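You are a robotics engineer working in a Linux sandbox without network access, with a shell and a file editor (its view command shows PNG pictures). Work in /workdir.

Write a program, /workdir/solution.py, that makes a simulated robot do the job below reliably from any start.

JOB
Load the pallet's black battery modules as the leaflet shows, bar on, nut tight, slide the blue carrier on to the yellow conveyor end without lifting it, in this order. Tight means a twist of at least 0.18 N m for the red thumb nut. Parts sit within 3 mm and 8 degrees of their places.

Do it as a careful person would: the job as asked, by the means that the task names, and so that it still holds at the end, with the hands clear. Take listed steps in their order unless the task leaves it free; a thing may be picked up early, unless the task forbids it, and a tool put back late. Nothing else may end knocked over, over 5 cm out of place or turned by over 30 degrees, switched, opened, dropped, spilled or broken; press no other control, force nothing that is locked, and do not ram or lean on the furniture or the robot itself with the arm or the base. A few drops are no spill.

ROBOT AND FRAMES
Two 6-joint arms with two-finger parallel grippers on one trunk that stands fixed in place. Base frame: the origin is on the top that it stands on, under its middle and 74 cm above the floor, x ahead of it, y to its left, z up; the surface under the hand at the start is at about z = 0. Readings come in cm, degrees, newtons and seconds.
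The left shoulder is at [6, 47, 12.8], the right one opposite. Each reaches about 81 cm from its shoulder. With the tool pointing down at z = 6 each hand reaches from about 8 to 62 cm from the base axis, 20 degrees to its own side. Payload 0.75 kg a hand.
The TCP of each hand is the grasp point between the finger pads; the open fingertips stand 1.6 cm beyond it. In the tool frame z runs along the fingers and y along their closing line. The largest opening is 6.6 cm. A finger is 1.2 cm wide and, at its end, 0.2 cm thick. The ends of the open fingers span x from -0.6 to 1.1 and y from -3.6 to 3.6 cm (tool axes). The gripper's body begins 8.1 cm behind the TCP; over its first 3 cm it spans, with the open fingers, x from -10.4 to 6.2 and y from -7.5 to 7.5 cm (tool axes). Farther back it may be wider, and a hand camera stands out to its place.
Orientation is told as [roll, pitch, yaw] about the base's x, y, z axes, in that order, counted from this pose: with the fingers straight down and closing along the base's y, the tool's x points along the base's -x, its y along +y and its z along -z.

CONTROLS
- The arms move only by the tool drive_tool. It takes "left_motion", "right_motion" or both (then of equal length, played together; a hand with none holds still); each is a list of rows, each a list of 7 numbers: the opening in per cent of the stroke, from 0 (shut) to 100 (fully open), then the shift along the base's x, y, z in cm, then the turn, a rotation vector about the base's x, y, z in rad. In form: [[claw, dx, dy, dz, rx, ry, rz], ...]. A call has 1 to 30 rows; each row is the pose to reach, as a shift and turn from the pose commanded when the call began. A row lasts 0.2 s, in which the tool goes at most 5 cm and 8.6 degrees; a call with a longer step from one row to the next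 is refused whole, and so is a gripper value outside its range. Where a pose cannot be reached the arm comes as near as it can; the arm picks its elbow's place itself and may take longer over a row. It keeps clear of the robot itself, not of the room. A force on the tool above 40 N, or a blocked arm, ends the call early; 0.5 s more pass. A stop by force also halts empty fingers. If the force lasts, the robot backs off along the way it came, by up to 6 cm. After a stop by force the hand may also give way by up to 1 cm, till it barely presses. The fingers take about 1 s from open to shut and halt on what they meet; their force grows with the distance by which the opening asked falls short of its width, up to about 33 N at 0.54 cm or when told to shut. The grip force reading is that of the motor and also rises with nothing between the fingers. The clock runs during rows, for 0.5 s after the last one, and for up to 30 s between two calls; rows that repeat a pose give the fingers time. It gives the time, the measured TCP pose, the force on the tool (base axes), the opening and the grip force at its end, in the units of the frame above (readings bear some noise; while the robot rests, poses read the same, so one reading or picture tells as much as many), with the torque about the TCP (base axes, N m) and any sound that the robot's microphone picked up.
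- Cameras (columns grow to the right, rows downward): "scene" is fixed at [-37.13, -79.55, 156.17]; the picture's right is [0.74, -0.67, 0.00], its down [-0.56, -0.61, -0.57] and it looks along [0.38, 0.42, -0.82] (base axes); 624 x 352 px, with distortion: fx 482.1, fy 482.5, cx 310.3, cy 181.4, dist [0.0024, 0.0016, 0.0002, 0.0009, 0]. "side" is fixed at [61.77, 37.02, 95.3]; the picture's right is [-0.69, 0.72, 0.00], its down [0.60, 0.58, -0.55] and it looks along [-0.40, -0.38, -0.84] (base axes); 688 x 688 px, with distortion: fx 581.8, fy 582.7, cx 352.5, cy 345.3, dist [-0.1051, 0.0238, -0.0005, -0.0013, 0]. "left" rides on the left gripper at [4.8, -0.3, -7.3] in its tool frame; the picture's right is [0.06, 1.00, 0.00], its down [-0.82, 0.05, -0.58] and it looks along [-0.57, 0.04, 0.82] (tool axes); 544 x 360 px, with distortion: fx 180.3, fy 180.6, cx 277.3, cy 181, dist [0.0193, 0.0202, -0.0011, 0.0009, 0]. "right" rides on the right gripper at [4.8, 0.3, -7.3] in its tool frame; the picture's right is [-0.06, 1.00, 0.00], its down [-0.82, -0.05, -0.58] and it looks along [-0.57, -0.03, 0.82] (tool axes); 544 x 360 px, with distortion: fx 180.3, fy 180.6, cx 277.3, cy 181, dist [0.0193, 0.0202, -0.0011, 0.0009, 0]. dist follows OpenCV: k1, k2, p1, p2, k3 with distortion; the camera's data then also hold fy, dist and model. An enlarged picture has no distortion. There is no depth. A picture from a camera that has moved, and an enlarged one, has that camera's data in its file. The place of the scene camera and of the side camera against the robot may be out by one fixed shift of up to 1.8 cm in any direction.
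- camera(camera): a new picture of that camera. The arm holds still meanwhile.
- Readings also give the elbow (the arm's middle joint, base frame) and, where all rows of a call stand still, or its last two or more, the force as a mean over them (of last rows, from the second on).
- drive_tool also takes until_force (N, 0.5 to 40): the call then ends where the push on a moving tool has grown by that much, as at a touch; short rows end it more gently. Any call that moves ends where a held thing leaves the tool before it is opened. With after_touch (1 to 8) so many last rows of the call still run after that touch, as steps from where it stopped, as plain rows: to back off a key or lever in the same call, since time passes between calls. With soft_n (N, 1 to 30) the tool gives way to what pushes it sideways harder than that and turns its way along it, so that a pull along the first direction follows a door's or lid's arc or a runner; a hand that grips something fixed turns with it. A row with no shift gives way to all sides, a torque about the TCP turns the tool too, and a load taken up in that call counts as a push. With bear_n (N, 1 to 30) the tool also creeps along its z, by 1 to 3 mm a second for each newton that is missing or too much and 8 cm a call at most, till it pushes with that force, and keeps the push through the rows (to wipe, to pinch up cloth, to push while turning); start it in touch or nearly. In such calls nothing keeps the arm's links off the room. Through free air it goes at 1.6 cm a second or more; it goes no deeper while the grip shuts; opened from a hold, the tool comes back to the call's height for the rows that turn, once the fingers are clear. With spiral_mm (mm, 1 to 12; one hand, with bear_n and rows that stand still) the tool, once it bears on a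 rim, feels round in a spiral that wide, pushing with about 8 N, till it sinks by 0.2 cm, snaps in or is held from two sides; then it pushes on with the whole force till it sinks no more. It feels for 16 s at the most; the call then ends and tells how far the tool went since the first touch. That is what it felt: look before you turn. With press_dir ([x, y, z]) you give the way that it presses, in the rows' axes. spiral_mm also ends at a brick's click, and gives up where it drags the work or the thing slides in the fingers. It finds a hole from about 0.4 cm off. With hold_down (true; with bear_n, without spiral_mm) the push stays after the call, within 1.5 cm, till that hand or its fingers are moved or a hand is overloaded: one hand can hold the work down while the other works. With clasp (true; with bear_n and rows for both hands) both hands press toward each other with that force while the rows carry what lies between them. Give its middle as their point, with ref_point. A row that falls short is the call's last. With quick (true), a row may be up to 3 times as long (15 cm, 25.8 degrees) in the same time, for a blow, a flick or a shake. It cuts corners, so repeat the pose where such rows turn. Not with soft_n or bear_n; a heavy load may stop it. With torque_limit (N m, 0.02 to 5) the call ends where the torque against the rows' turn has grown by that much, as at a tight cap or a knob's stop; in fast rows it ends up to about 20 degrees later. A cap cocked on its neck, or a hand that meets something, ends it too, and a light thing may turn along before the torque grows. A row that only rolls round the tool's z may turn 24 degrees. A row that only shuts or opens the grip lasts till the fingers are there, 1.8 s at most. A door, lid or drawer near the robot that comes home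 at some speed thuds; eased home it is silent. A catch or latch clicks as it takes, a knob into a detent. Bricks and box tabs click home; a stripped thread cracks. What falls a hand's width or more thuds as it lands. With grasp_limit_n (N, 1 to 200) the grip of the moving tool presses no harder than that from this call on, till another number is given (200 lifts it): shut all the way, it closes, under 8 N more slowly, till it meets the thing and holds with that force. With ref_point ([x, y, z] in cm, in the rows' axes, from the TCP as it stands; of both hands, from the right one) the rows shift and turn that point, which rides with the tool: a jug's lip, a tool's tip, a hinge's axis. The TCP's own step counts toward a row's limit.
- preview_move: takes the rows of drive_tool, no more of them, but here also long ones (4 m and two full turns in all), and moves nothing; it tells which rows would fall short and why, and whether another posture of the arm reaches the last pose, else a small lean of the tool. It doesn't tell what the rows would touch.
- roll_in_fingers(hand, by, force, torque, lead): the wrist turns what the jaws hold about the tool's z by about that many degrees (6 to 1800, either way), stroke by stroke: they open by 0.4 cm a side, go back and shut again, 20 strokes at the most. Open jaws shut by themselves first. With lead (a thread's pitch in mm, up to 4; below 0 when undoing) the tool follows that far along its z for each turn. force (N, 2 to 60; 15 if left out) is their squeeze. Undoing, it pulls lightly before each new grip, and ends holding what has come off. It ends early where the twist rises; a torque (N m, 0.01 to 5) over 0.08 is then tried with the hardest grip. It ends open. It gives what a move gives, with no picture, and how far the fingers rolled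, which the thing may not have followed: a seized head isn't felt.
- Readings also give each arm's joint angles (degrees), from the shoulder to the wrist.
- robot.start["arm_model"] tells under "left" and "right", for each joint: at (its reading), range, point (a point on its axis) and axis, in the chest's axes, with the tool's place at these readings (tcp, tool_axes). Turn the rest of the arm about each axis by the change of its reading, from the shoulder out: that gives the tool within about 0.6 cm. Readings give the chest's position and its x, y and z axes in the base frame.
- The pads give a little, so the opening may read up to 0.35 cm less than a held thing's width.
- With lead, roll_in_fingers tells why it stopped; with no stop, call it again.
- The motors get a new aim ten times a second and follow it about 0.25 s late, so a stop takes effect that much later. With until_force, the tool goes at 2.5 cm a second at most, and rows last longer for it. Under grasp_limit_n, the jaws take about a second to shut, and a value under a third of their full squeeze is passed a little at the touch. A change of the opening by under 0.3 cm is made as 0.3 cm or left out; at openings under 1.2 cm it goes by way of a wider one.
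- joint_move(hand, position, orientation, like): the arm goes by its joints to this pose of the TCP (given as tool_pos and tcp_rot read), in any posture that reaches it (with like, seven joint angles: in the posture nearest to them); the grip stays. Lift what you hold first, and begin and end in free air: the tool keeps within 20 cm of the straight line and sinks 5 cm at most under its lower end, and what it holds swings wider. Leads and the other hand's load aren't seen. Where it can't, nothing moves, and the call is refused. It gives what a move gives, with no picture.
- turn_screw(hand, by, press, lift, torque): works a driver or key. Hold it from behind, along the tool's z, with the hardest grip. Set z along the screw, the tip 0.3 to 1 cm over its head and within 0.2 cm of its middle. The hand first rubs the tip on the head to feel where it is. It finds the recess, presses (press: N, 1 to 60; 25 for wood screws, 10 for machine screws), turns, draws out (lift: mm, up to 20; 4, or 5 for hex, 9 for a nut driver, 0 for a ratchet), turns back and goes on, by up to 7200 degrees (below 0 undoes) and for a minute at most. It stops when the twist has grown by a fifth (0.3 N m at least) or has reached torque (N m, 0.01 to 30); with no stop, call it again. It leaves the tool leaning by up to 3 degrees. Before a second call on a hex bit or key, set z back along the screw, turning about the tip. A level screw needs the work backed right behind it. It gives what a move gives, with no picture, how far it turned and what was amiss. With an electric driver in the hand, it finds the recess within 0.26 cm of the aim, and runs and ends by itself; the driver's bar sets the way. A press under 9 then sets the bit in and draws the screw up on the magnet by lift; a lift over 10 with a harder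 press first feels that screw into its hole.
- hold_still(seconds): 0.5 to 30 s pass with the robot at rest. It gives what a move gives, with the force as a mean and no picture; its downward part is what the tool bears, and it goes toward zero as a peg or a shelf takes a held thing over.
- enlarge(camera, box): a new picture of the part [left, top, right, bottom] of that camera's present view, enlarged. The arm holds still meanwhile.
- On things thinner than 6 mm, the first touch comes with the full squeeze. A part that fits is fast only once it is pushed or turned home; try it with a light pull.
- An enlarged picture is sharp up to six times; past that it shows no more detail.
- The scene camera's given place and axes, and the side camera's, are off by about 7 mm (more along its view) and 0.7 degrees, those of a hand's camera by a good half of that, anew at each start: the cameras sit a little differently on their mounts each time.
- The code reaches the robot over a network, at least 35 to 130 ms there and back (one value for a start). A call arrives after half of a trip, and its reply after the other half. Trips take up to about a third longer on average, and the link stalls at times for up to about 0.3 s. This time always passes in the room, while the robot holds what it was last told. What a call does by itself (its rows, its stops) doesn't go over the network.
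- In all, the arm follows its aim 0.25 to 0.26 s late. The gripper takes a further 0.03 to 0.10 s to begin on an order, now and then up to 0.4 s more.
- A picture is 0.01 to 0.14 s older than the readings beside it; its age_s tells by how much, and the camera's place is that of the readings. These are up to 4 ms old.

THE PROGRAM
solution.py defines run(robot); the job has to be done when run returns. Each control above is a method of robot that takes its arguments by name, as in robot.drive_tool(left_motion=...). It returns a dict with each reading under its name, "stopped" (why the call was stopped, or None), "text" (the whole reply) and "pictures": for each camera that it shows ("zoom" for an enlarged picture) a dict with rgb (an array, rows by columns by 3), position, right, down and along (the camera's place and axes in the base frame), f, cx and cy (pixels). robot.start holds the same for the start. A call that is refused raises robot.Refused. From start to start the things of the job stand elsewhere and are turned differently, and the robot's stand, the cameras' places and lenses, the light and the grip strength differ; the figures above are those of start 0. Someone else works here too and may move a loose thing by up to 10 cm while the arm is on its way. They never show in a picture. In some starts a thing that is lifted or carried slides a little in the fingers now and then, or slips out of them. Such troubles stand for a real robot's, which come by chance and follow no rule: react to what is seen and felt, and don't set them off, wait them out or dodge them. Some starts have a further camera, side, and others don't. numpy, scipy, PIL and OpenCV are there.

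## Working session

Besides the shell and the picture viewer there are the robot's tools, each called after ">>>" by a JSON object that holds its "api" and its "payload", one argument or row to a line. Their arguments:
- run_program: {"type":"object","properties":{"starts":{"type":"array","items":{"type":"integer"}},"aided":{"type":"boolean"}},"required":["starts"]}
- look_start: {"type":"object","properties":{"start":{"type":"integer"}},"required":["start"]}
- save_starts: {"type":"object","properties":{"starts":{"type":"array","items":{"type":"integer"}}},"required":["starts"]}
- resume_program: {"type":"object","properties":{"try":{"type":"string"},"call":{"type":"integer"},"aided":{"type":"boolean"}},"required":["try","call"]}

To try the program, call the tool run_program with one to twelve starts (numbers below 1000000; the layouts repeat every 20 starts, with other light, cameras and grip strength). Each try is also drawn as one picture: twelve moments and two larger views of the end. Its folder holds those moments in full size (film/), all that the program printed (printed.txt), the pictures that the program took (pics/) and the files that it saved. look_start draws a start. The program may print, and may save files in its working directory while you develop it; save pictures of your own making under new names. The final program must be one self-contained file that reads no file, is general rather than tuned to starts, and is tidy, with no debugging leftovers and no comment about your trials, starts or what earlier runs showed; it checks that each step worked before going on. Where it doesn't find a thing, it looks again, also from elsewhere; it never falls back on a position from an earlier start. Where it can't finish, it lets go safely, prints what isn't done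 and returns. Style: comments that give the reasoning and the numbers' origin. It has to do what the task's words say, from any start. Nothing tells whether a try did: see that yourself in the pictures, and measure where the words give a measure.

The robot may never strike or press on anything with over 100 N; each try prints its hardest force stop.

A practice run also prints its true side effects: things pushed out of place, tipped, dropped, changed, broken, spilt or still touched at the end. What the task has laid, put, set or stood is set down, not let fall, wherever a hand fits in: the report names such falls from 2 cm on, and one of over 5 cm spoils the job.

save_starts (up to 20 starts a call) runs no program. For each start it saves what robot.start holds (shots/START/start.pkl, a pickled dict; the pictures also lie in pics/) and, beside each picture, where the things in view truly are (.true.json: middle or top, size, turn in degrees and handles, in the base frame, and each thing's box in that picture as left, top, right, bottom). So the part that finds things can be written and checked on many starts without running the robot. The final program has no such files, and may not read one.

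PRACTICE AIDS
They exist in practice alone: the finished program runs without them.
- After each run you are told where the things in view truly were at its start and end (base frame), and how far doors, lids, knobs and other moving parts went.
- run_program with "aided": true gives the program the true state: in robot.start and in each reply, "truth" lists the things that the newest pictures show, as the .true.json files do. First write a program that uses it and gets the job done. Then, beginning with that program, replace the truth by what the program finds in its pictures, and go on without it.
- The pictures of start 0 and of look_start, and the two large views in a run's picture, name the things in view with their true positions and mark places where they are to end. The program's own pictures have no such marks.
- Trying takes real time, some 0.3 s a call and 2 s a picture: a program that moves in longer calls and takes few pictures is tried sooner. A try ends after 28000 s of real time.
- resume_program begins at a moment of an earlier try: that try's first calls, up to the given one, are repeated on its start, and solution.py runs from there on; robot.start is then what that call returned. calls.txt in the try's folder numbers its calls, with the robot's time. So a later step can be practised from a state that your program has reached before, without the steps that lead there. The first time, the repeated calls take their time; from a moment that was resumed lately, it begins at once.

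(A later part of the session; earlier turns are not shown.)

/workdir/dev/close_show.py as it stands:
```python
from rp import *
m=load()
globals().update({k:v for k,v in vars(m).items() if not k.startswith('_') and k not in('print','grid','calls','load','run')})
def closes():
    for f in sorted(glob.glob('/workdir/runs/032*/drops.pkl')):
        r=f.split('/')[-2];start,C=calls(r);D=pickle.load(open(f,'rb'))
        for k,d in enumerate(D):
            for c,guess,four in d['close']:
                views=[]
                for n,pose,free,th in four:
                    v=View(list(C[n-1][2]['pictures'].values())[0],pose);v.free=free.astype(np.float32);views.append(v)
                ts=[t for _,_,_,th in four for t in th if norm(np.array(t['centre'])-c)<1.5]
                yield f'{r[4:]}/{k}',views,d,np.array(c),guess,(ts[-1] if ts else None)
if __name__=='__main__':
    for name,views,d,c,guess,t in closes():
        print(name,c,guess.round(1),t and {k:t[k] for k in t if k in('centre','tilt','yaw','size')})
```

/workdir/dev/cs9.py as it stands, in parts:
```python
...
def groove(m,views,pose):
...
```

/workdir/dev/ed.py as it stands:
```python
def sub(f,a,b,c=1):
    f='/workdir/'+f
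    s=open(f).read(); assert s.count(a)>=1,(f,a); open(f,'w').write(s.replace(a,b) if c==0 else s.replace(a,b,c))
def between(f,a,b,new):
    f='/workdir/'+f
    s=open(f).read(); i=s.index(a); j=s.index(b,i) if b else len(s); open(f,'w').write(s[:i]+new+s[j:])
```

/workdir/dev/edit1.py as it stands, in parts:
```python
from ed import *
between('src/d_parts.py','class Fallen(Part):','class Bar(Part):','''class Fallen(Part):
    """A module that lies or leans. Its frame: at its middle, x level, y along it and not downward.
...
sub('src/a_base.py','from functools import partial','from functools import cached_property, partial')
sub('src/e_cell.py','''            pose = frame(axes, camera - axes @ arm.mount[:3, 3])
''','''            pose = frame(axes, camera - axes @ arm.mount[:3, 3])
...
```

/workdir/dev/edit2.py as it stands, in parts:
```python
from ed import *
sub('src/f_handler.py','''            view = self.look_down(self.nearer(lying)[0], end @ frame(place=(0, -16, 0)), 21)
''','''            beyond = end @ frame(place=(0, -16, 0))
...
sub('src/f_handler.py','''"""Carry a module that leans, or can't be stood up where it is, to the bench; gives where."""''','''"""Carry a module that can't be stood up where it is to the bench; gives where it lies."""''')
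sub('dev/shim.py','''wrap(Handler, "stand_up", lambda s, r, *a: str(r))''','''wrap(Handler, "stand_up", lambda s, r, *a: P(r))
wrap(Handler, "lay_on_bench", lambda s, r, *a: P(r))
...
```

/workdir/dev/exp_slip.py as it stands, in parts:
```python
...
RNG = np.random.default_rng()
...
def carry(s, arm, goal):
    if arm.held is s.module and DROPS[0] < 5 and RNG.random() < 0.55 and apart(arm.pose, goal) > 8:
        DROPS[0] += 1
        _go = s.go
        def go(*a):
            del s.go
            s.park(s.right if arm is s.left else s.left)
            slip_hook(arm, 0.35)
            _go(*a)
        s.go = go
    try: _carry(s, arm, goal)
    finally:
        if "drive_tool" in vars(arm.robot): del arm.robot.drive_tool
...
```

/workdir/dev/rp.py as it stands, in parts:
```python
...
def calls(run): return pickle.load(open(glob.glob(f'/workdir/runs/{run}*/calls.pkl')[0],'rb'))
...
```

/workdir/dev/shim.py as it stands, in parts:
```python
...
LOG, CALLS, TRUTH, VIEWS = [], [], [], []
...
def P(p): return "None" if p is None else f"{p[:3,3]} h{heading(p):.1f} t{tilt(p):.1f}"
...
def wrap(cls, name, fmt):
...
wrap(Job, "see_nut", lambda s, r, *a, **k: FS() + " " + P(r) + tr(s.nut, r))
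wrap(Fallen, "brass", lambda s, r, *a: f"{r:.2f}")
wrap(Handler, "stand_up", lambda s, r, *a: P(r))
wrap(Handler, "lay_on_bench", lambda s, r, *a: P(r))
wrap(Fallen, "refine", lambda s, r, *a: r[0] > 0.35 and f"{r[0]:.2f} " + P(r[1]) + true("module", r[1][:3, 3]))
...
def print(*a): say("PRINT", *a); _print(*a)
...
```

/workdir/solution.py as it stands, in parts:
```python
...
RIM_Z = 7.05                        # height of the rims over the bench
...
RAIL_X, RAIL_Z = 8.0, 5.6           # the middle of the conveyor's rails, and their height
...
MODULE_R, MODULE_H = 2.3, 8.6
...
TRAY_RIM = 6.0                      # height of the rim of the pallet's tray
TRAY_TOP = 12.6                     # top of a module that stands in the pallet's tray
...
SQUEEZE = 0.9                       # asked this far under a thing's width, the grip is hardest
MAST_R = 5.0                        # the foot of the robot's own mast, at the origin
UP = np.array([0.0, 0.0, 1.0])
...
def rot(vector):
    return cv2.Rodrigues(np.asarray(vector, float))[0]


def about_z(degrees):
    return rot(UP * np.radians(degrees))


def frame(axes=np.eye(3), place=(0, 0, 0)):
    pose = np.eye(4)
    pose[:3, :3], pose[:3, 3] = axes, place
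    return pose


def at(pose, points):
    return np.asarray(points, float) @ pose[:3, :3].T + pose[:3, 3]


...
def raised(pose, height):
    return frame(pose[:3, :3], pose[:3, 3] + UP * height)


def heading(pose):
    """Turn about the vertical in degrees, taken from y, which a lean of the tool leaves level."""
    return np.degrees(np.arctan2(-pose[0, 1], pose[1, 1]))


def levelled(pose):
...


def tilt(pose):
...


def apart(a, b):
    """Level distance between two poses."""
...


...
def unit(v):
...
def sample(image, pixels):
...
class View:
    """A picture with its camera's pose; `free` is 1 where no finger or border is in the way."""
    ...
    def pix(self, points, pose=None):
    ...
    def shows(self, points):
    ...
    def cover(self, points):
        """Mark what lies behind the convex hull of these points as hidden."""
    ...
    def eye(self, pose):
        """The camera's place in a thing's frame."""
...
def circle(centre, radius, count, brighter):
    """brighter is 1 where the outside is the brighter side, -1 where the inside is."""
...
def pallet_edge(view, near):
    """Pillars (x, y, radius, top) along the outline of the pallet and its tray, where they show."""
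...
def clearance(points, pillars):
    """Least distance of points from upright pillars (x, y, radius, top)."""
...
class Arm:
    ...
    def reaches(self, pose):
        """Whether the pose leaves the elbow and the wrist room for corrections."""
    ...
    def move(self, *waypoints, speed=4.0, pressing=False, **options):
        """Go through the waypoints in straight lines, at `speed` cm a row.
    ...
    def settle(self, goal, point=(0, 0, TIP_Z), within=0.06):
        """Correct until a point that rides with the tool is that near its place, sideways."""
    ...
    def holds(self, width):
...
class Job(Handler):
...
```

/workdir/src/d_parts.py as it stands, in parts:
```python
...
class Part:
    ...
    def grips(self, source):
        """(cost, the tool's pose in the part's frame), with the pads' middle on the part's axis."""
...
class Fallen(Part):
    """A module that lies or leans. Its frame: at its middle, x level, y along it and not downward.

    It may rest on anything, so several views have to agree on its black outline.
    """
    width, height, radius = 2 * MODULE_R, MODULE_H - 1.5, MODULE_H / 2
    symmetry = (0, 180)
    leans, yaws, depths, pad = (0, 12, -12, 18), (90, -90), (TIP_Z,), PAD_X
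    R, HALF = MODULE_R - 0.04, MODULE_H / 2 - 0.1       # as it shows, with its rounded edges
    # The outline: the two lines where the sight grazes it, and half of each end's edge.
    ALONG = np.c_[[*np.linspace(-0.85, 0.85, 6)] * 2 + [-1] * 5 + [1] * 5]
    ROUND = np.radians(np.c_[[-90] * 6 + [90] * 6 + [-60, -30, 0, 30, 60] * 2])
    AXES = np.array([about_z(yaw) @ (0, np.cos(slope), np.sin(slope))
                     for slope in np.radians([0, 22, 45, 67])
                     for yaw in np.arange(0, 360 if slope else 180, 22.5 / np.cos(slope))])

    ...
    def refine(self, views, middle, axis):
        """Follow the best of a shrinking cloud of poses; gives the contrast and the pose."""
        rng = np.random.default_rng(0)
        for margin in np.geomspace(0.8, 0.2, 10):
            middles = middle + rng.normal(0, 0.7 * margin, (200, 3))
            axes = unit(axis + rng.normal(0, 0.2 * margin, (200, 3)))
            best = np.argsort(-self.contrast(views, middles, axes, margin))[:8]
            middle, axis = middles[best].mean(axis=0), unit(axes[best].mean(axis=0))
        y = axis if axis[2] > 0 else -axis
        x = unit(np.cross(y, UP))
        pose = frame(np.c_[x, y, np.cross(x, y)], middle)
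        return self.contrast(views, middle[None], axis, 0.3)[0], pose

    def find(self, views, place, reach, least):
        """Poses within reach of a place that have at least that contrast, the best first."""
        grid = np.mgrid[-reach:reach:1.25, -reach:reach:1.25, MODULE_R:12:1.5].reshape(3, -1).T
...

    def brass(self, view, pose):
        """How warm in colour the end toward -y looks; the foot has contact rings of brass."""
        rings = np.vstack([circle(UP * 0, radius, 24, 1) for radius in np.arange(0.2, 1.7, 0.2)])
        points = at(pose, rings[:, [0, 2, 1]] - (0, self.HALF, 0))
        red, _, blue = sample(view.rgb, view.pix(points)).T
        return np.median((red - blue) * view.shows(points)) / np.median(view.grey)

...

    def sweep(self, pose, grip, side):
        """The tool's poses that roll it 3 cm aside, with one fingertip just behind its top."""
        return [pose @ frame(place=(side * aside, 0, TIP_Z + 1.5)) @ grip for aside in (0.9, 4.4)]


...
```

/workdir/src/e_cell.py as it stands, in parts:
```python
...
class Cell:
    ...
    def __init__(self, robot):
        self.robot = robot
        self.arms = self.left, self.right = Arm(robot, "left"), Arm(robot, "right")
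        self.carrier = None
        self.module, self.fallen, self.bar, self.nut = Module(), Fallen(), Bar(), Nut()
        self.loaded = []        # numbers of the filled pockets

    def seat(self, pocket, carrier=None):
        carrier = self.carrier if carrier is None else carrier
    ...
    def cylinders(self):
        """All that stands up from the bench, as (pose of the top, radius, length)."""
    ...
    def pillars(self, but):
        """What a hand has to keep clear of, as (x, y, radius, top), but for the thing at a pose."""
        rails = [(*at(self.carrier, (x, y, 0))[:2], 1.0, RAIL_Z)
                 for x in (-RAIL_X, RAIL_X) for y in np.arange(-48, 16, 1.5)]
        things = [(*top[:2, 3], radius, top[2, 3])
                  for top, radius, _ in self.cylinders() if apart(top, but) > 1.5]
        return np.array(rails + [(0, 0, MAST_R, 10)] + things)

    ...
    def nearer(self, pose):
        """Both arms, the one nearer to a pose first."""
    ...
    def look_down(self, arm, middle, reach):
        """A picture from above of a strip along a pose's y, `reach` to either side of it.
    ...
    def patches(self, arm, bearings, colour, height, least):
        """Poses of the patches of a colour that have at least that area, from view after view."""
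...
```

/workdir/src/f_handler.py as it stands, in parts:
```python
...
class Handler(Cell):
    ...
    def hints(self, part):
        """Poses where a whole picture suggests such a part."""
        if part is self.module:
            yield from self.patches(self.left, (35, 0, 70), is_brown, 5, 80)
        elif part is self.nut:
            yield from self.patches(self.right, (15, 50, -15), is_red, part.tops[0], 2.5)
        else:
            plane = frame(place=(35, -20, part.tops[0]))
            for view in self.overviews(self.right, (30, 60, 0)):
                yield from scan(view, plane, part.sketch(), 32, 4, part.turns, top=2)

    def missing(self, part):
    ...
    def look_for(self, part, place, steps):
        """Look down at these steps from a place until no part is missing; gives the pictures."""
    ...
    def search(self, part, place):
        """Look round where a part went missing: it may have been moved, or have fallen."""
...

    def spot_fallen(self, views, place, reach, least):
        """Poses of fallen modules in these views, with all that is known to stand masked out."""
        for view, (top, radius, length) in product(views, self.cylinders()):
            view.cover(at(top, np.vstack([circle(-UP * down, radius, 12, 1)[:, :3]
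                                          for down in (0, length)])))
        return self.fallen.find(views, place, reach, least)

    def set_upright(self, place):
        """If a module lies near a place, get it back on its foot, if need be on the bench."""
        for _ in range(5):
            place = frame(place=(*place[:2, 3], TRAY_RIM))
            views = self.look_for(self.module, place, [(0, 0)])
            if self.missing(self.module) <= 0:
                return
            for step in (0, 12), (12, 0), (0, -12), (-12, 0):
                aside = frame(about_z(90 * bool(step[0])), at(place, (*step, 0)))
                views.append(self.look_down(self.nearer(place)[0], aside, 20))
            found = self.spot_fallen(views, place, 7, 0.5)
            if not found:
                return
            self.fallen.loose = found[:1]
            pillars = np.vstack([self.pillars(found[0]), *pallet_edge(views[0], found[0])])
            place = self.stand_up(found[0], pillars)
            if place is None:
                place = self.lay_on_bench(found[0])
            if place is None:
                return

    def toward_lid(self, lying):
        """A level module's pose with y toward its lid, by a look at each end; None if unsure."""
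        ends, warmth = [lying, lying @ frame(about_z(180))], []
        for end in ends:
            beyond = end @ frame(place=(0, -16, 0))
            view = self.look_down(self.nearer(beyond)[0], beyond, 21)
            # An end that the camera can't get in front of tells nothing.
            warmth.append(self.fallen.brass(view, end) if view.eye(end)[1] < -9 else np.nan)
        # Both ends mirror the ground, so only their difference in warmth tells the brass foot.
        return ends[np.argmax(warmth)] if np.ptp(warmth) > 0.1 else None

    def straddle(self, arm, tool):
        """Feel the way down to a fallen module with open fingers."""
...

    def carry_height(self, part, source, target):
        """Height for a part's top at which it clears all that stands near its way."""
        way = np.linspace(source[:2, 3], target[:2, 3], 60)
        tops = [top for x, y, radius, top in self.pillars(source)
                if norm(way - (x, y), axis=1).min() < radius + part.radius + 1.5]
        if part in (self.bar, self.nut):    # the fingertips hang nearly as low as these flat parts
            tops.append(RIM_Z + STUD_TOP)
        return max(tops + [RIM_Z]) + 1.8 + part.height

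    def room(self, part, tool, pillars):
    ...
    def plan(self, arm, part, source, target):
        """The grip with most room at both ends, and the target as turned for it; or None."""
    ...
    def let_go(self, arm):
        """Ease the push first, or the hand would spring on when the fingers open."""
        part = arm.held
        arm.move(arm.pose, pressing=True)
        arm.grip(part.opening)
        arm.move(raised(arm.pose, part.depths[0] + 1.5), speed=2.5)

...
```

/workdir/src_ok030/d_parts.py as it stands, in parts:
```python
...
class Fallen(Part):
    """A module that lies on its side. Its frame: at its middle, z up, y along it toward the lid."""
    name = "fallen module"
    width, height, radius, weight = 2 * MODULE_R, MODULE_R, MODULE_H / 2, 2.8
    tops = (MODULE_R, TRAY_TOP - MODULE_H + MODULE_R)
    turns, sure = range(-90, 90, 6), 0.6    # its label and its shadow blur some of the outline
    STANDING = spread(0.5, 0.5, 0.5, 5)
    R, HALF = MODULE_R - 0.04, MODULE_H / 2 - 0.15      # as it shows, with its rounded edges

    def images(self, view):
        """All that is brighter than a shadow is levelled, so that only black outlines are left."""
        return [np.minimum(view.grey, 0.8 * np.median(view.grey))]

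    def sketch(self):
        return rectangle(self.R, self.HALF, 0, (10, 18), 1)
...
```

```bash
cd /workdir/dev && cat > edit3.py <<'EOF'
from ed import *
sub('src/d_parts.py','''    """A module that lies or leans. Its frame: at its middle, x level, y along it and not downward.
''','''    """A module that lies or leans. Its frame: at its middle, x level, y along it.
''')
sub('src/d_parts.py','''    symmetry = (0, 180)
    leans, yaws, depths, pad = (0, 12''','''    tops = (MODULE_R, TRAY_TOP - MODULE_H + MODULE_R)
    symmetry = (0, 180)
    leans, yaws, depths, pad = (0, 12''')
sub('src/d_parts.py','''        pose = frame(np.c_[x, y, np.cross(x, y)], middle)
''','''        pose = frame(np.c_[x, y, np.cross(x, y)], middle)
        for height in self.tops:            # on the bench or the tray's floor it can only be level
            if abs(middle[2] - height) < 0.8 and tilt(pose) < 20:
                pose = raised(levelled(pose), height - middle[2])
''')
between('src/d_parts.py','    def brass(self','    def sweep(self','''    def groove(self, views, pose):
        """How plainly the groove shows that runs round it 0.95 cm from its foot, taken as at -y."""
        along, depth = np.outer(np.arange(2.8, 3.85, 0.04), (0, -1, 0)), 0
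        for view in views:
            toward = unit(view.eye(pose) * [1, 0, 1]) * MODULE_R
            wall = np.array([rot((0, angle, 0)) @ toward for angle in np.linspace(-0.9, 0.9, 40)])
            points = at(pose, wall[:, None] + along)
            grey = np.log(sample(view.grey, view.pix(points)) + 5)
            dip = np.minimum(grey[:, :-10], grey[:, 10:]) - grey[:, 5:-5]   # against 2 mm aside
            depth += np.median(dip * view.shows(points[:, 5:-5]), axis=0).max(initial=0)
        return depth

    def arc(self, pose, grip, pinch):
        """The tool's poses that pinch it so far from its +y end, and tip it up on the other.

        They go by 15 degrees and end 4 mm inside the true arc, so that the other end stays down.
        """
        edge = np.array([0, -MODULE_H / 2, -MODULE_R])
        lever = np.array([0, MODULE_H - pinch, MODULE_R + 0.2])
        points = [edge + rot((part * np.pi / 2, 0, 0)) @ (lever - (0, 0.4 * part, 0))
                  for part in np.linspace(0, 1, 7)]
        return [pose @ frame(place=point) @ grip for point in points]

''')
sub('src/e_cell.py','''        self.loaded = []        # numbers of the filled pockets
''','''        self.loaded = []        # numbers of the filled pockets
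        self.pallet = []        # pillars along its edge, which matter only near a fallen module
''')
sub('src/e_cell.py','np.array(rails + [(0, 0, MAST_R, 10)] + things)','np.array(rails + [(0, 0, MAST_R, 10)] + self.pallet + things)')
sub('src/f_handler.py','''            yield from self.patches(self.left, (35, 0, 70), is_brown, 5, 80)
''','''            yield from self.patches(self.left, (35, 0, 70), is_brown, 5, 80)
            # One that has fallen may have rolled off along either side of the conveyor.
            yield from (frame(place=(x, y, 0)) for x, y in product((15, 42), (-36, 36, 0)))
''')
sub('src/f_handler.py','"""Poses where a whole picture suggests such a part."""','"""Places to look at: above all those where a whole picture suggests such a part."""')
between('src/f_handler.py','    def spot_fallen(self','    def carry_height(self','''    def spot_fallen(self, views, place, reach, least):
        """Poses of fallen modules in these views, with all that is known to stand masked out."""
        for view, (top, radius, length) in product(views, self.cylinders()):
            view.cover(at(top, np.vstack([circle(-UP * down, radius, 12, 1)[:, :3]
                                          for down in (0, length)])))
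        found = self.fallen.find(views, place, reach, least)
        self.fallen.loose = found + [old for old in self.fallen.loose if apart(old, place) > reach]
        return found

    def set_upright(self, place):
        """If a module lies near a place, get it back on its foot, if need be on the bench."""
        for _ in range(5):
            place = frame(place=(*place[:2, 3], TRAY_RIM))
            views = self.look_for(self.module, place, [(0, 0)])
            if self.missing(self.module) <= 0:
                return
            for turn in range(0, 360, 90):
                aside = place @ frame(about_z(turn)) @ frame(place=(0, 12, 0))
                views.append(self.look_down(self.nearer(place)[0], aside, 20))
            # The groove tells its foot from its lid, and a module from other black things.
            ends = [pose @ frame(about_z(turn))
                    for pose in self.spot_fallen(views, place, 7, 0.5) for turn in (0, 180)]
            grooves = [self.fallen.groove(views, end) for end in ends]
            if max(grooves, default=0) < 0.2:
                return
            lying, self.pallet = ends[np.argmax(grooves)], pallet_edge(views[0], place)
            arm = (self.turn_over(lying) or self.lay_on_bench(lying)
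                   or self.turn_over(lying, -1) or self.turn_over(lying, 1))
            if not arm:
                return
            place, self.fallen.loose = arm.pose, self.others_fallen(lying)

    def others_fallen(self, lying):
        return [other for other in self.fallen.loose if apart(other, lying) > MODULE_R]

    def straddle(self, arm, tool):
        """Feel the way down to a fallen module with open fingers."""
        arm.opening = self.fallen.opening
        self.go(arm, raised(tool, 4))
        arm.move(tool, speed=0.5, until_force=15)
        arm.settle(tool, within=0.2)

    def guide(self, arm, way, pinched=True):
        """Lead a fallen module along a way and let go. In a 5 N pinch it turns between the pads."""
        if pinched:
            arm.grip(self.fallen.width - SQUEEZE, force=5)
        if not pinched or arm.holds(self.fallen.width):
            arm.move(*way, speed=1.2, pressing=True)
            arm.move(arm.pose, pressing=True)
        arm.grip(self.fallen.opening)
        arm.move(raised(arm.pose, 5), speed=2)

    def turn_over(self, lying, side=0):
        """Tip a module on to its foot, or roll it to a side; gives the arm that did it, if one can.

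        That takes level ground. Its weight turns it in the pinch only if that is close to its lid.
        """
        part, pillars = self.fallen, self.pillars(lying)
        after = at(lying, [(3 * side, 0 if side else -MODULE_H / 2 - MODULE_R, -MODULE_R)])
        if tilt(lying) > 1 or lying[2, 3] > RIM_Z or clearance(after, pillars) < MODULE_R + 0.7:
            return None
        for arm, (_, grip) in product(self.nearer(lying), part.grips(lying)):
            way = part.sweep(lying, grip, side) if side else part.arc(lying, grip, 1.5)
            if all(arm.reaches(pose) and self.room(part, pose, pillars) > -0.2 for pose in way):
                self.straddle(arm, way[0])
                self.guide(arm, way[1:], pinched=not side)
                return arm
        return None

    def lay_on_bench(self, lying):
        """Lay a module down between mast and conveyor; gives the arm that did it, if one can."""
        part, slope = self.fallen, tilt(lying)
        if lying[2, 1] < 0:
            lying = lying @ frame(about_z(180))
        # Level, it balances at its middle; steep, it hangs from its upper end.
        above_middle = MODULE_R * np.sin(np.radians(slope))
        source = levelled(lying @ frame(place=(0, above_middle, 0.2)))
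        others = self.module.loose + self.others_fallen(lying)
        for arm, y in product(self.nearer(source), (-8, -16, 0)):
            spot = frame(place=((MAST_R + self.carrier[0, 3] - RAIL_X) / 2, y, MODULE_R))
            if all(apart(spot, other) > 9 for other in others) and (
                    plan := self.plan(arm, part, source, spot)):
                grip, spot = plan
                way = part.arc(spot, grip, MODULE_H / 2 - above_middle)[round(slope / 15)::-1]
                self.straddle(arm, source @ grip)
                arm.grip(part.width - SQUEEZE)
                if arm.holds(part.width):
                    self.go(arm, raised(way[0], 1.5), self.carry_height(part, source, spot))
                    arm.move(way[0], speed=0.5, pressing=True)
                self.guide(arm, way)
                return arm
        return None

''')
sub('src/f_handler.py','''            arm.grip(part.opening)
            self.search(part, arm.pose)''','''            for hand in self.arms:
                hand.grip(part.opening)
            self.search(part, arm.pose)''')
sub('dev/shim.py','''wrap(Fallen, "brass", lambda s, r, *a: f"{r:.2f}")''','''wrap(Fallen, "groove", lambda s, r, *a: f"{r:.2f}")''')
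sub('dev/shim.py','''wrap(Handler, "stand_up", lambda s, r, *a: P(r))
wrap(Handler, "lay_on_bench", lambda s, r, *a: P(r))''','''wrap(Handler, "turn_over", lambda s, r, l, side=0: f"{side} " + (P(r.pose) if r else "None"))
wrap(Handler, "lay_on_bench", lambda s, r, *a: P(r.pose) if r else "None")''')
sub('dev/exp_slip.py','DROPS[0] < 5 and RNG.random() < 0.55','DROPS[0] < 4 and not s.module.lost and RNG.random() < 0.55')
EOF
python3 edit3.py && cd .. && ./build.sh && awk 'length>100{print FILENAME": "FNR}' src/*.py; wc -l solution.py; cd dev; cat > cs10.py <<'EOF'
# which move would be chosen for the recorded strays
from close_show import *
start,_=calls('032_start119')
class R: pass
r=R();r.start=start
for name,views,d,c,guess,t in closes():
    job=Job(r);job.carrier=d['carrier'];job.module.loose=[l for l in d['loose'] if norm(at(l,-UP*4.3)-c)>3]
    done=[]
    job.straddle=lambda arm,tool: done.append(f'{arm.side} {tool[:3,3].round(1)} h{heading(tool):.0f} t{tilt(tool):.0f}')
    job.guide=lambda arm,way,pinched=True: done.append(f'-> {way[0][:3,3].round(1)} {way[-1][:3,3].round(1)} {pinched}')
    for a in job.arms: a.grip=lambda *a,**k:None
    place=frame(place=guess)
    ends=[p@frame(about_z(tn)) for p in job.spot_fallen(views,place,7,.5) for tn in(0,180)]
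    g=[job.fallen.groove(views,e) for e in ends];lying=ends[np.argmax(g)]
    job.pallet=pallet_edge(View(*(lambda n,pose:(list(calls('032_'+name.split('/')[0])[1][n-1][2]['pictures'].values())[0],pose))(*d['views'][0][:2])),place)
    for k,f in enumerate([lambda:job.turn_over(lying),lambda:job.lay_on_bench(lying),lambda:job.turn_over(lying,-1),lambda:job.turn_over(lying,1)]):
        if f(): break
    else: k=None
    print(name,c,t['tilt'],np.round(g,2),k,*done)
EOF
OMP_NUM_THREADS=1 python3 cs10.py
```

```text
1795 solution.py
start119/0 [38.  17.   7.5] 109 [0. 0.] 1 left [38.1 16.6  8.6] h-115 t12 -> [15.1 -7.6  3.7] [15.1 -8.5  2.5] True
start119/1 [11.7 24.4  2.3] 90 [0.56 0.  ] 0 left [12.7 21.3  2.5] h-89 t0 -> [12.6 22.2  4.2] [12.4 30.9  6.7] True
start119/2 [33.7 17.4  7.5] 109 [0.   0.52] None
start119/3 [16.9 -7.   2.3] 90 [0.3 0. ] 0 right [17.  -9.3  2.5] h73 t0 -> [17.3 -8.4  4.2] [19.9 -0.2  6.7] True
start119/5 [31.7 11.9  7.8] 115 [0.   0.26] 1 left [31.7 11.7  8.2] h14 t12 -> [15.1 -8.1  3.7] [15.1 -7.2  2.5] True
start119/5 [40.6 21.9  6.3] 90 [0.   0.22] 1 left [41.4 22.2  6.5] h-61 t12 -> [15.1 -8.   2.5] [15.1 -8.   2.5] True
start120/1 [28.4  5.8  7.6] 68 [0.58 0.  ] 1 left [28.5  4.9  8.2] h-92 t12 -> [12.2 -6.8  4.7] [12.2 -8.9  2.5] True
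start120/3 [21.2 16.5  2.3] 90 [0.4 0. ] 2 left [20.9 15.6  5.3] h-50 t0 -> [18.2 13.3  5.3] [18.2 13.3  5.3] False
start120/3 [27.3  5.7  7.6] 57 [0.34 0.  ] 1 left [27.4  4.6  8.6] h-93 t12 -> [12.2 -7.2  4.9] [12.2 -9.3  2.5] True
start122/1 [ 14.5 -12.1   2.3] 90 [0.29 0.  ] 0 right [ 13.2 -10.4   2.5] h-42 t0 -> [ 13.9 -11.1   4.2] [ 20.4 -16.8   6.7] True
start122/2 [25.4 12.6  6.3] 90 [0.57 0.  ] 1 left [26.4 11.8  6.4] h-75 t12 -> [15.  -0.6  2.4] [15.  -0.6  2.4] True
start123/0 [24.6  2.2  9.3] 90 [0.01 0.54] 1 right [24.3  2.1  9.2] h12 t12 -> [11.9 -7.9  2.5] [11.9 -7.9  2.5] True
start125/2 [24.   8.6  6.3] 90 [0.47 0.  ] 1 left [24.   7.5  6.4] h-89 t12 -> [14.5 -0.6  2.4] [14.5 -0.6  2.4] True
start125/4 [ 16.2 -12.9   2.3] 90 [0.   0.53] 1 right [ 16.1 -13.    2.5] h47 t0 -> [14.5 -7.7  2.5] [14.5 -7.7  2.5] True
```

```bash
cd /workdir/dev && cat > cs11.py <<'EOF'
from close_show import *
start,_=calls('032_start119')
class R: pass
r=R();r.start=start
for name,views,d,c,guess,t in closes():
  if name in('start119/0','start119/5'):
    job=Job(r);job.carrier=d['carrier'];job.module.loose=[l for l in d['loose'] if norm(at(l,-UP*4.3)-c)>3]
    m.LOG.clear()
    f=job.spot_fallen(views,frame(place=guess),7,.5)
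    print(name,c,t['tilt']);print('\n'.join(l for l in m.LOG if 'refine' in l))
    for dt in(-10,-5,0,5,10):
        p=f[0]@frame(rot((np.radians(dt),0,0)))
        print(dt,[[round(float(job.fallen.groove([v],p@frame(about_z(tn)))),2) for v in views] for tn in(0,180)])
EOF
OMP_NUM_THREADS=1 python3 cs11.py
```

```text
start119/0 [38.  17.   7.5] 109
[  0] refine 0.57 [38.32 17.    8.21] h155.5 t13.5
[  0] refine 0.56 [38.23 17.14  8.34] h160.7 t3.1
[  0] refine 0.42 [40.39 19.6   6.36] h56.7 t66.1
[  0] refine 0.40 [41.38 19.23  4.02] h61.1 t66.2
[  0] refine 0.44 [37.56 12.82  7.03] h13.5 t47.5
[  0] refine 0.41 [37.03 14.63  9.2 ] h10.9 t53.1
-10 [[0.0, 0.0, 0.0, 0.0], [0.0, 0.09, 0.0, 0.0]]
-5 [[0.0, 0.0, 0.0, 0.0], [0.0, 0.01, 0.04, 0.0]]
0 [[0.0, 0.0, 0.0, 0.0], [0.0, 0.0, 0.0, 0.0]]
5 [[0.0, 0.0, 0.0, 0.0], [0.0, 0.0, 0.0, 0.0]]
10 [[0.0, 0.0, 0.0, 0.0], [0.01, 0.01, 0.0, 0.0]]
start119/5 [31.7 11.9  7.8] 115
[  0] refine 0.44 [33.5  11.57  6.37] h3.9 t63.9
[  0] refine 0.58 [32.31 11.87  7.7 ] h103.6 t18.7
[  0] refine 0.48 [32.87 12.36  8.79] h93.1 t48.1
[  0] refine 0.45 [30.08 11.36  8.57] h-53.7 t41.0
[  0] refine 0.51 [32.05 11.3   6.3 ] h107.7 t0.0
[  0] refine 0.42 [35.17 11.14  4.05] h77.0 t52.4
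[  0] refine 0.36 [30.07 10.98  4.43] h123.4 t68.9
[  0] refine 0.43 [33.5  12.1   7.37] h23.6 t64.8
[  0] refine 0.36 [29.58  9.84  3.3 ] h76.3 t68.2
[  0] refine 0.44 [30.03 11.43  8.82] h-52.6 t42.8
-10 [[0.0, 0.0, 0.0, 0.0], [0.02, 0.0, 0.02, 0.17]]
-5 [[0.0, 0.0, 0.0, 0.0], [0.05, 0.0, 0.04, 0.21]]
0 [[0.0, 0.0, 0.0, 0.0], [0.05, 0.0, 0.0, 0.22]]
5 [[0.0, 0.0, 0.0, 0.0], [0.14, 0.0, 0.0, 0.22]]
10 [[0.0, 0.0, 0.0, 0.0], [0.13, 0.0, 0.0, 0.21]]
start119/5 [40.6 21.9  6.3] 90
[  0] refine 0.54 [41.45 22.19  6.3 ] h29.4 t0.0
[  0] refine 0.46 [41.79 25.66  6.3 ] h-40.7 t0.0
[  0] refine 0.45 [44.93 27.81  7.31] h-77.9 t53.7
[  0] refine 0.52 [41.4  22.04  6.3 ] h-149.1 t0.0
[  0] refine 0.36 [43.82 27.95  9.88] h119.3 t54.4
[  0] refine 0.47 [33.78 13.83 10.2 ] h40.1 t61.4
[  0] refine 0.41 [41.37 23.96  4.11] h86.3 t66.5
[  0] refine 0.41 [42.97 25.55  2.33] h-7.4 t54.5
[  0] refine 0.41 [41.78 25.64  7.2 ] h-41.5 t27.2
[  0] refine 0.40 [41.07 20.95  9.28] h54.6 t53.4
-10 [[0.0, 0.0, 0.0, 0.0], [0.09, 0.18, 0.14, 0.0]]
-5 [[0.0, 0.0, 0.0, 0.0], [0.0, 0.23, 0.07, 0.0]]
0 [[0.0, 0.0, 0.0, 0.0], [0.0, 0.19, 0.03, 0.0]]
5 [[0.0, 0.0, 0.0, 0.0], [0.0, 0.15, 0.0, 0.0]]
10 [[0.0, 0.0, 0.0, 0.0], [0.0, 0.1, 0.0, 0.0]]
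```

```bash
cd /workdir/dev && python3 - <<'EOF'
from ed import *
sub('src/d_parts.py','np.arange(2.8, 3.85, 0.04)','np.arange(2.2, 3.85, 0.04)')
EOF
cd .. && ./build.sh && cd dev && OMP_NUM_THREADS=1 python3 cs10.py | cut -c1-70; cd .. && ./build.sh dev/shim.py dev/exp_slip.py
```

```text
start119/0 [38.  17.   7.5] 109 [0.   0.42] 1 left [38.1 16.6  8.6] h-
start119/1 [11.7 24.4  2.3] 90 [0.56 0.  ] 0 left [12.7 21.3  2.5] h-8
start119/2 [33.7 17.4  7.5] 109 [0.   0.52] None
start119/3 [16.9 -7.   2.3] 90 [0.3 0. ] 0 right [17.  -9.3  2.5] h73 
start119/5 [31.7 11.9  7.8] 115 [0.   0.27] 1 left [31.7 11.7  8.2] h1
start119/5 [40.6 21.9  6.3] 90 [0.   0.22] 1 left [41.4 22.2  6.5] h-6
start120/1 [28.4  5.8  7.6] 68 [0.58 0.  ] 1 left [28.5  4.9  8.2] h-9
start120/3 [21.2 16.5  2.3] 90 [0.4 0. ] 2 left [20.9 15.6  5.3] h-50 
start120/3 [27.3  5.7  7.6] 57 [0.34 0.  ] 1 left [27.4  4.6  8.6] h-9
start122/1 [ 14.5 -12.1   2.3] 90 [0.29 0.  ] 0 right [ 13.2 -10.4   2
start122/2 [25.4 12.6  6.3] 90 [0.57 0.  ] 1 left [26.4 11.8  6.4] h-7
start123/0 [24.6  2.2  9.3] 90 [0.01 0.54] 1 right [24.3  2.1  9.2] h1
start125/2 [24.   8.6  6.3] 90 [0.47 0.  ] 1 left [24.   7.5  6.4] h-8
start125/4 [ 16.2 -12.9   2.3] 90 [0.   0.53] 1 right [ 16.1 -13.    2
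```

>>> {"api": "run_program", "payload": {
  "starts": [120,119,123],
  "aided": true
}}

```text
start 120: the program ran to its end; ended at 771 s after 455 calls; force stops 0; side effects: none; picture: runs/034_start120/film.png
truly, at the start (base frame, cm): compact battery module middle [40.2, 34.3, 8.3], turned -109.0 degrees; compact battery module middle [40.0, 27.5, 8.3], turned -60.0 degrees; compact battery module middle [39.5, 20.8, 8.3], turned -128.0 degrees; compact battery module middle [39.2, 14.0, 8.3], turned -95.0 degrees; compact battery module middle [31.2, 34.6, 8.3], turned -78.0 degrees; compact battery module middle [30.9, 27.8, 8.3], turned -87.0 degrees; compact battery module middle [30.8, 21.1, 8.3], turned -109.0 degrees; compact battery module middle [30.6, 14.2, 8.3], turned -119.0 degrees; hold-down bar middle [42.7, -28.5, 5.5], turned -83.0 degrees; red thumb nut middle [44.7, -44.9, 5.7], turned -83.0 degrees; blue carrier middle [27.5, -10.2, 10.4], turned -90.0 degrees; shallow cardboard tray middle [35.3, 24.3, 5.0], turned -92.0 degrees; quarter pallet middle [35.3, 24.3, 1.8], turned -92.0 degrees; conveyor roller middle [27.5, -24.3, 3.0], turned to 0.0 degrees (shut 0.0, open 360.0); conveyor roller middle [27.5, -29.3, 3.0], turned to 0.0 degrees (shut 0.0, open 360.0); loading leaflet middle [58.8, 7.6, 13.3], turned -96.0 degrees
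truly, at the end (base frame, cm): compact battery module middle [23.5, -0.5, 9.7], turned -91.0 degrees; compact battery module middle [23.5, -13.7, 9.7], turned -89.0 degrees; compact battery module middle [31.6, -0.5, 9.7], turned -90.0 degrees; compact battery module middle [31.6, -13.7, 9.7], turned -90.0 degrees; compact battery module middle [23.6, -7.1, 9.7], turned -90.0 degrees; compact battery module middle [23.6, -20.3, 9.7], turned -90.0 degrees; compact battery module middle [31.6, -7.1, 9.7], turned -90.0 degrees; compact battery module middle [31.5, -20.3, 9.7], turned -90.0 degrees; hold-down bar middle [42.7, -28.5, 5.5], turned -83.0 degrees; red thumb nut middle [44.7, -44.9, 5.7], turned -83.0 degrees; blue carrier middle [27.5, -10.4, 10.4], turned -90.0 degrees; conveyor roller middle [27.5, -39.4, 3.0], turned to 0.0 degrees (shut 0.0, open 360.0); conveyor roller middle [27.5, -44.5, 3.0], turned to 0.0 degrees (shut 0.0, open 360.0); conveyor roller middle [27.5, -34.4, 3.0], turned to 0.0 degrees (shut 0.0, open 360.0); conveyor roller middle [27.5, -49.5, 3.0], turned to 0.0 degrees (shut 0.0, open 360.0); conveyor roller middle [27.5, -29.3, 3.0], turned to 0.0 degrees (shut 0.0, open 360.0)
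truly, parts that move: conveyor roller turns from 0 (shut) to 360 (open) degrees: 0 at the start, 0 to 0 on the way, 0 at the end; conveyor roller turns from 0 (shut) to 360 (open) degrees: 0 at the start, 0 to 0 on the way, 0 at the end; conveyor roller turns from 0 (shut) to 360 (open) degrees: 0 at the start, 0 to 0 on the way, 0 at the end; conveyor roller turns from 0 (shut) to 360 (open) degrees: 0 at the start, 0 to 0 on the way, 0 at the end; conveyor roller turns from 0 (shut) to 360 (open) degrees: 0 at the start, 0 to 0 on the way, 0 at the end; conveyor roller turns from 0 (shut) to 360 (open) degrees: 0 at the start, 0 to 0 on the way, 0 at the end; conveyor roller turns from 0 (shut) to 360 (open) degrees: -0 at the start, -1.5 to 29.6 on the way, 29.6 at the end; conveyor roller turns from 0 (shut) to 360 (open) degrees: -0 at the start, -0 to 30.5 on the way, 30.5 at the end
Calibrated on 10 pictures, with a misfit of 0.8 sigma.
The module: it slipped out of the fingers.
The module: it is no longer where it was.
The module: it slipped out of the fingers.
The module: it slipped out of the fingers.
The module: it slipped out of the fingers.

start 119: the program ran to its end; ended at 2125 s after 1333 calls; force stops 0; side effects: none; picture: runs/034_start119/film.png
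truly, at the start (base frame, cm): compact battery module middle [50.3, 36.9, 8.3], turned -111.0 degrees; compact battery module middle [49.9, 30.1, 8.3], turned -62.0 degrees; compact battery module middle [49.2, 23.4, 8.3], turned -130.0 degrees; compact battery module middle [48.6, 16.6, 8.3], turned -98.0 degrees; compact battery module middle [41.4, 37.5, 8.3], turned -80.0 degrees; compact battery module middle [40.8, 30.7, 8.3], turned -89.0 degrees; compact battery module middle [40.5, 24.0, 8.3], turned -111.0 degrees; compact battery module middle [40.0, 17.1, 8.3], turned -122.0 degrees; hold-down bar middle [48.9, -16.9, 5.5], turned -87.0 degrees; red thumb nut middle [49.8, -33.4, 5.7], turned -87.0 degrees; blue carrier middle [32.5, -5.2, 10.4], turned -90.0 degrees; conveyor roller middle [32.5, -19.3, 3.0], turned to 0.0 degrees (shut 0.0, open 360.0); conveyor roller middle [32.5, -24.3, 3.0], turned to 0.0 degrees (shut 0.0, open 360.0); conveyor roller middle [32.5, -29.4, 3.0], turned to 0.0 degrees (shut 0.0, open 360.0); bar rest middle [49.1, -20.9, 2.5], turned -87.0 degrees; conveyor roller middle [32.5, -34.4, 3.0], turned to 0.0 degrees (shut 0.0, open 360.0)
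truly, at the end (base frame, cm): compact battery module middle [28.5, -1.8, 9.7], turned -90.0 degrees; compact battery module middle [28.4, -15.0, 9.7], turned -90.0 degrees; compact battery module middle [36.5, -1.7, 9.7], turned -89.0 degrees; compact battery module middle [36.5, -14.9, 9.7], turned -90.0 degrees; compact battery module middle [28.5, -8.2, 9.7], turned -90.0 degrees; compact battery module middle [36.4, 4.9, 9.7], turned -91.0 degrees; compact battery module middle [36.5, -8.2, 9.7], turned -90.0 degrees; compact battery module middle [16.6, 38.7, 2.3], turned 134.0 degrees; hold-down bar middle [48.9, -16.9, 5.5], turned -87.0 degrees; red thumb nut middle [49.8, -33.4, 5.7], turned -87.0 degrees; blue carrier middle [32.5, -5.0, 10.4], turned -90.0 degrees; conveyor roller middle [32.5, -39.5, 3.0], turned to 0.0 degrees (shut 0.0, open 360.0); conveyor roller middle [32.5, -44.5, 3.0], turned to 0.0 degrees (shut 0.0, open 360.0); conveyor roller middle [32.5, -34.4, 3.0], turned to 0.0 degrees (shut 0.0, open 360.0); conveyor roller middle [32.5, -49.6, 3.0], turned to 0.0 degrees (shut 0.0, open 360.0); conveyor roller middle [32.5, -29.4, 3.0], turned to 0.0 degrees (shut 0.0, open 360.0)
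truly, parts that move: conveyor roller turns from 0 (shut) to 360 (open) degrees: 0 at the start, 0 to 0 on the way, 0 at the end; conveyor roller turns from 0 (shut) to 360 (open) degrees: 0 at the start, 0 to 0 on the way, 0 at the end; conveyor roller turns from 0 (shut) to 360 (open) degrees: 0 at the start, 0 to 0 on the way, 0 at the end; conveyor roller turns from 0 (shut) to 360 (open) degrees: 0 at the start, 0 to 0 on the way, 0 at the end; conveyor roller turns from 0 (shut) to 360 (open) degrees: 0 at the start, 0 to 0 on the way, 0 at the end; conveyor roller turns from 0 (shut) to 360 (open) degrees: 0 at the start, 0 to 0 on the way, 0 at the end; conveyor roller turns from 0 (shut) to 360 (open) degrees: 0 at the start, 0 to 0 on the way, 0 at the end; conveyor roller turns from 0 (shut) to 360 (open) degrees: -0 at the start, -0 to 9.7 on the way, 7.8 at the end
Calibrated on 10 pictures, with a misfit of 0.7 sigma.
The module: it slipped out of the fingers.
The module: stopped in row 4 (left hand): the force on the tool changed by as much as was asked; the commanded pose now lies on the row's line, as far along as the tool got.
The module: stopped in row 6 (left hand): the force on the tool changed by as much as was asked; the commanded pose now lies on the row's line, as far along as the tool got.
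The module: it slipped out of the fingers.
The module: it slipped out of the fingers.
The module: it is no longer where it was.
The module: it sits askew in the fingers.
The module: it slipped out of the fingers.
The module: left hand out of reach, approached as far as the arm can.
The module: left hand out of reach, approached as far as the arm can.
The module: left hand out of reach, approached as far as the arm can.
The module: left hand out of reach, approached as far as the arm can.
The module: left hand out of reach, approached as far as the arm can.
The module: left hand out of reach, approached as far as the arm can.
The module: left hand out of reach, approached as far as the arm can.
The module: left hand out of reach, approached as far as the arm can.
The module: left hand out of reach, approached as far as the arm can.
Stopped: the module couldn't be brought to its place. Not done: loading the modules, putting the bar on, tightening the nut, sliding the carrier.

start 123: the program ran to its end; ended at 1421 s after 893 calls; force stops 0; side effects: none; picture: runs/034_start123/film.png
truly, at the start (base frame, cm): compact battery module middle [41.3, 40.9, 8.3], turned -130.0 degrees; compact battery module middle [38.8, 34.6, 8.3], turned -81.0 degrees; compact battery module middle [35.9, 28.6, 8.3], turned -149.0 degrees; compact battery module middle [33.2, 22.3, 8.3], turned -116.0 degrees; compact battery module middle [33.1, 44.4, 8.3], turned -99.0 degrees; compact battery module middle [30.3, 38.2, 8.3], turned -108.0 degrees; compact battery module middle [27.9, 31.9, 8.3], turned -130.0 degrees; compact battery module middle [25.2, 25.6, 8.3], turned -140.0 degrees; hold-down bar middle [44.7, -27.3, 5.5], turned -90.0 degrees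; red thumb nut middle [44.8, -43.8, 5.7], turned -90.0 degrees; blue carrier middle [27.5, -0.2, 10.4], turned -90.0 degrees; conveyor roller middle [27.5, -14.3, 3.0], turned to 0.0 degrees (shut 0.0, open 360.0); shallow cardboard tray middle [33.2, 33.3, 5.0], turned -113.0 degrees; conveyor roller middle [27.5, -19.3, 3.0], turned to 0.0 degrees (shut 0.0, open 360.0); quarter pallet middle [33.2, 33.3, 1.8], turned -113.0 degrees; conveyor roller middle [27.5, -24.4, 3.0], turned to 0.0 degrees (shut 0.0, open 360.0)
truly, at the end (base frame, cm): compact battery module middle [23.5, -3.9, 9.7], turned -90.0 degrees; compact battery module middle [31.6, 9.2, 9.7], turned -90.0 degrees; compact battery module middle [31.6, -3.9, 9.7], turned -90.0 degrees; compact battery module middle [31.5, -10.4, 9.7], turned -90.0 degrees; compact battery module middle [23.6, 2.7, 9.7], turned -90.0 degrees; compact battery module middle [23.6, -10.5, 9.7], turned -90.0 degrees; compact battery module middle [31.5, 2.8, 9.7], turned -90.0 degrees; compact battery module middle [22.1, 17.7, 2.3], turned -100.0 degrees; hold-down bar middle [44.7, -27.3, 5.5], turned -90.0 degrees; red thumb nut middle [44.8, -43.8, 5.7], turned -90.0 degrees; blue carrier middle [27.5, -0.6, 10.4], turned -90.0 degrees; conveyor roller middle [27.5, -39.5, 3.0], turned to 0.0 degrees (shut 0.0, open 360.0); conveyor roller middle [27.5, -44.6, 3.0], turned to 0.0 degrees (shut 0.0, open 360.0); conveyor roller middle [27.5, -34.5, 3.0], turned to 0.0 degrees (shut 0.0, open 360.0); shallow cardboard tray middle [33.3, 33.3, 5.0], turned -113.0 degrees; conveyor roller middle [27.5, -29.4, 3.0], turned to 0.0 degrees (shut 0.0, open 360.0)
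truly, parts that move: conveyor roller turns from 0 (shut) to 360 (open) degrees: 0 at the start, 0 to 0 on the way, 0 at the end; conveyor roller turns from 0 (shut) to 360 (open) degrees: 0 at the start, 0 to 0 on the way, 0 at the end; conveyor roller turns from 0 (shut) to 360 (open) degrees: 0 at the start, 0 to 0 on the way, 0 at the end; conveyor roller turns from 0 (shut) to 360 (open) degrees: 0 at the start, 0 to 0 on the way, 0 at the end; conveyor roller turns from 0 (shut) to 360 (open) degrees: 0 at the start, 0 to 0 on the way, 0 at the end; conveyor roller turns from 0 (shut) to 360 (open) degrees: 0 at the start, 0 to 0 on the way, 0 at the end; conveyor roller turns from 0 (shut) to 360 (open) degrees: 0 at the start, 0 to 0 on the way, 0 at the end; conveyor roller turns from 0 (shut) to 360 (open) degrees: -0 at the start, -9.8 to 17.4 on the way, 17.4 at the end
Calibrated on 10 pictures, with a misfit of 0.9 sigma.
The module: it slipped out of the fingers.
The module: it slipped out of the fingers.
The module: it slipped out of the fingers.
The module: it slipped out of the fingers.
Stopped: no module is to be seen. Not done: loading the modules, putting the bar on, tightening the nut, sliding the carrier.
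```

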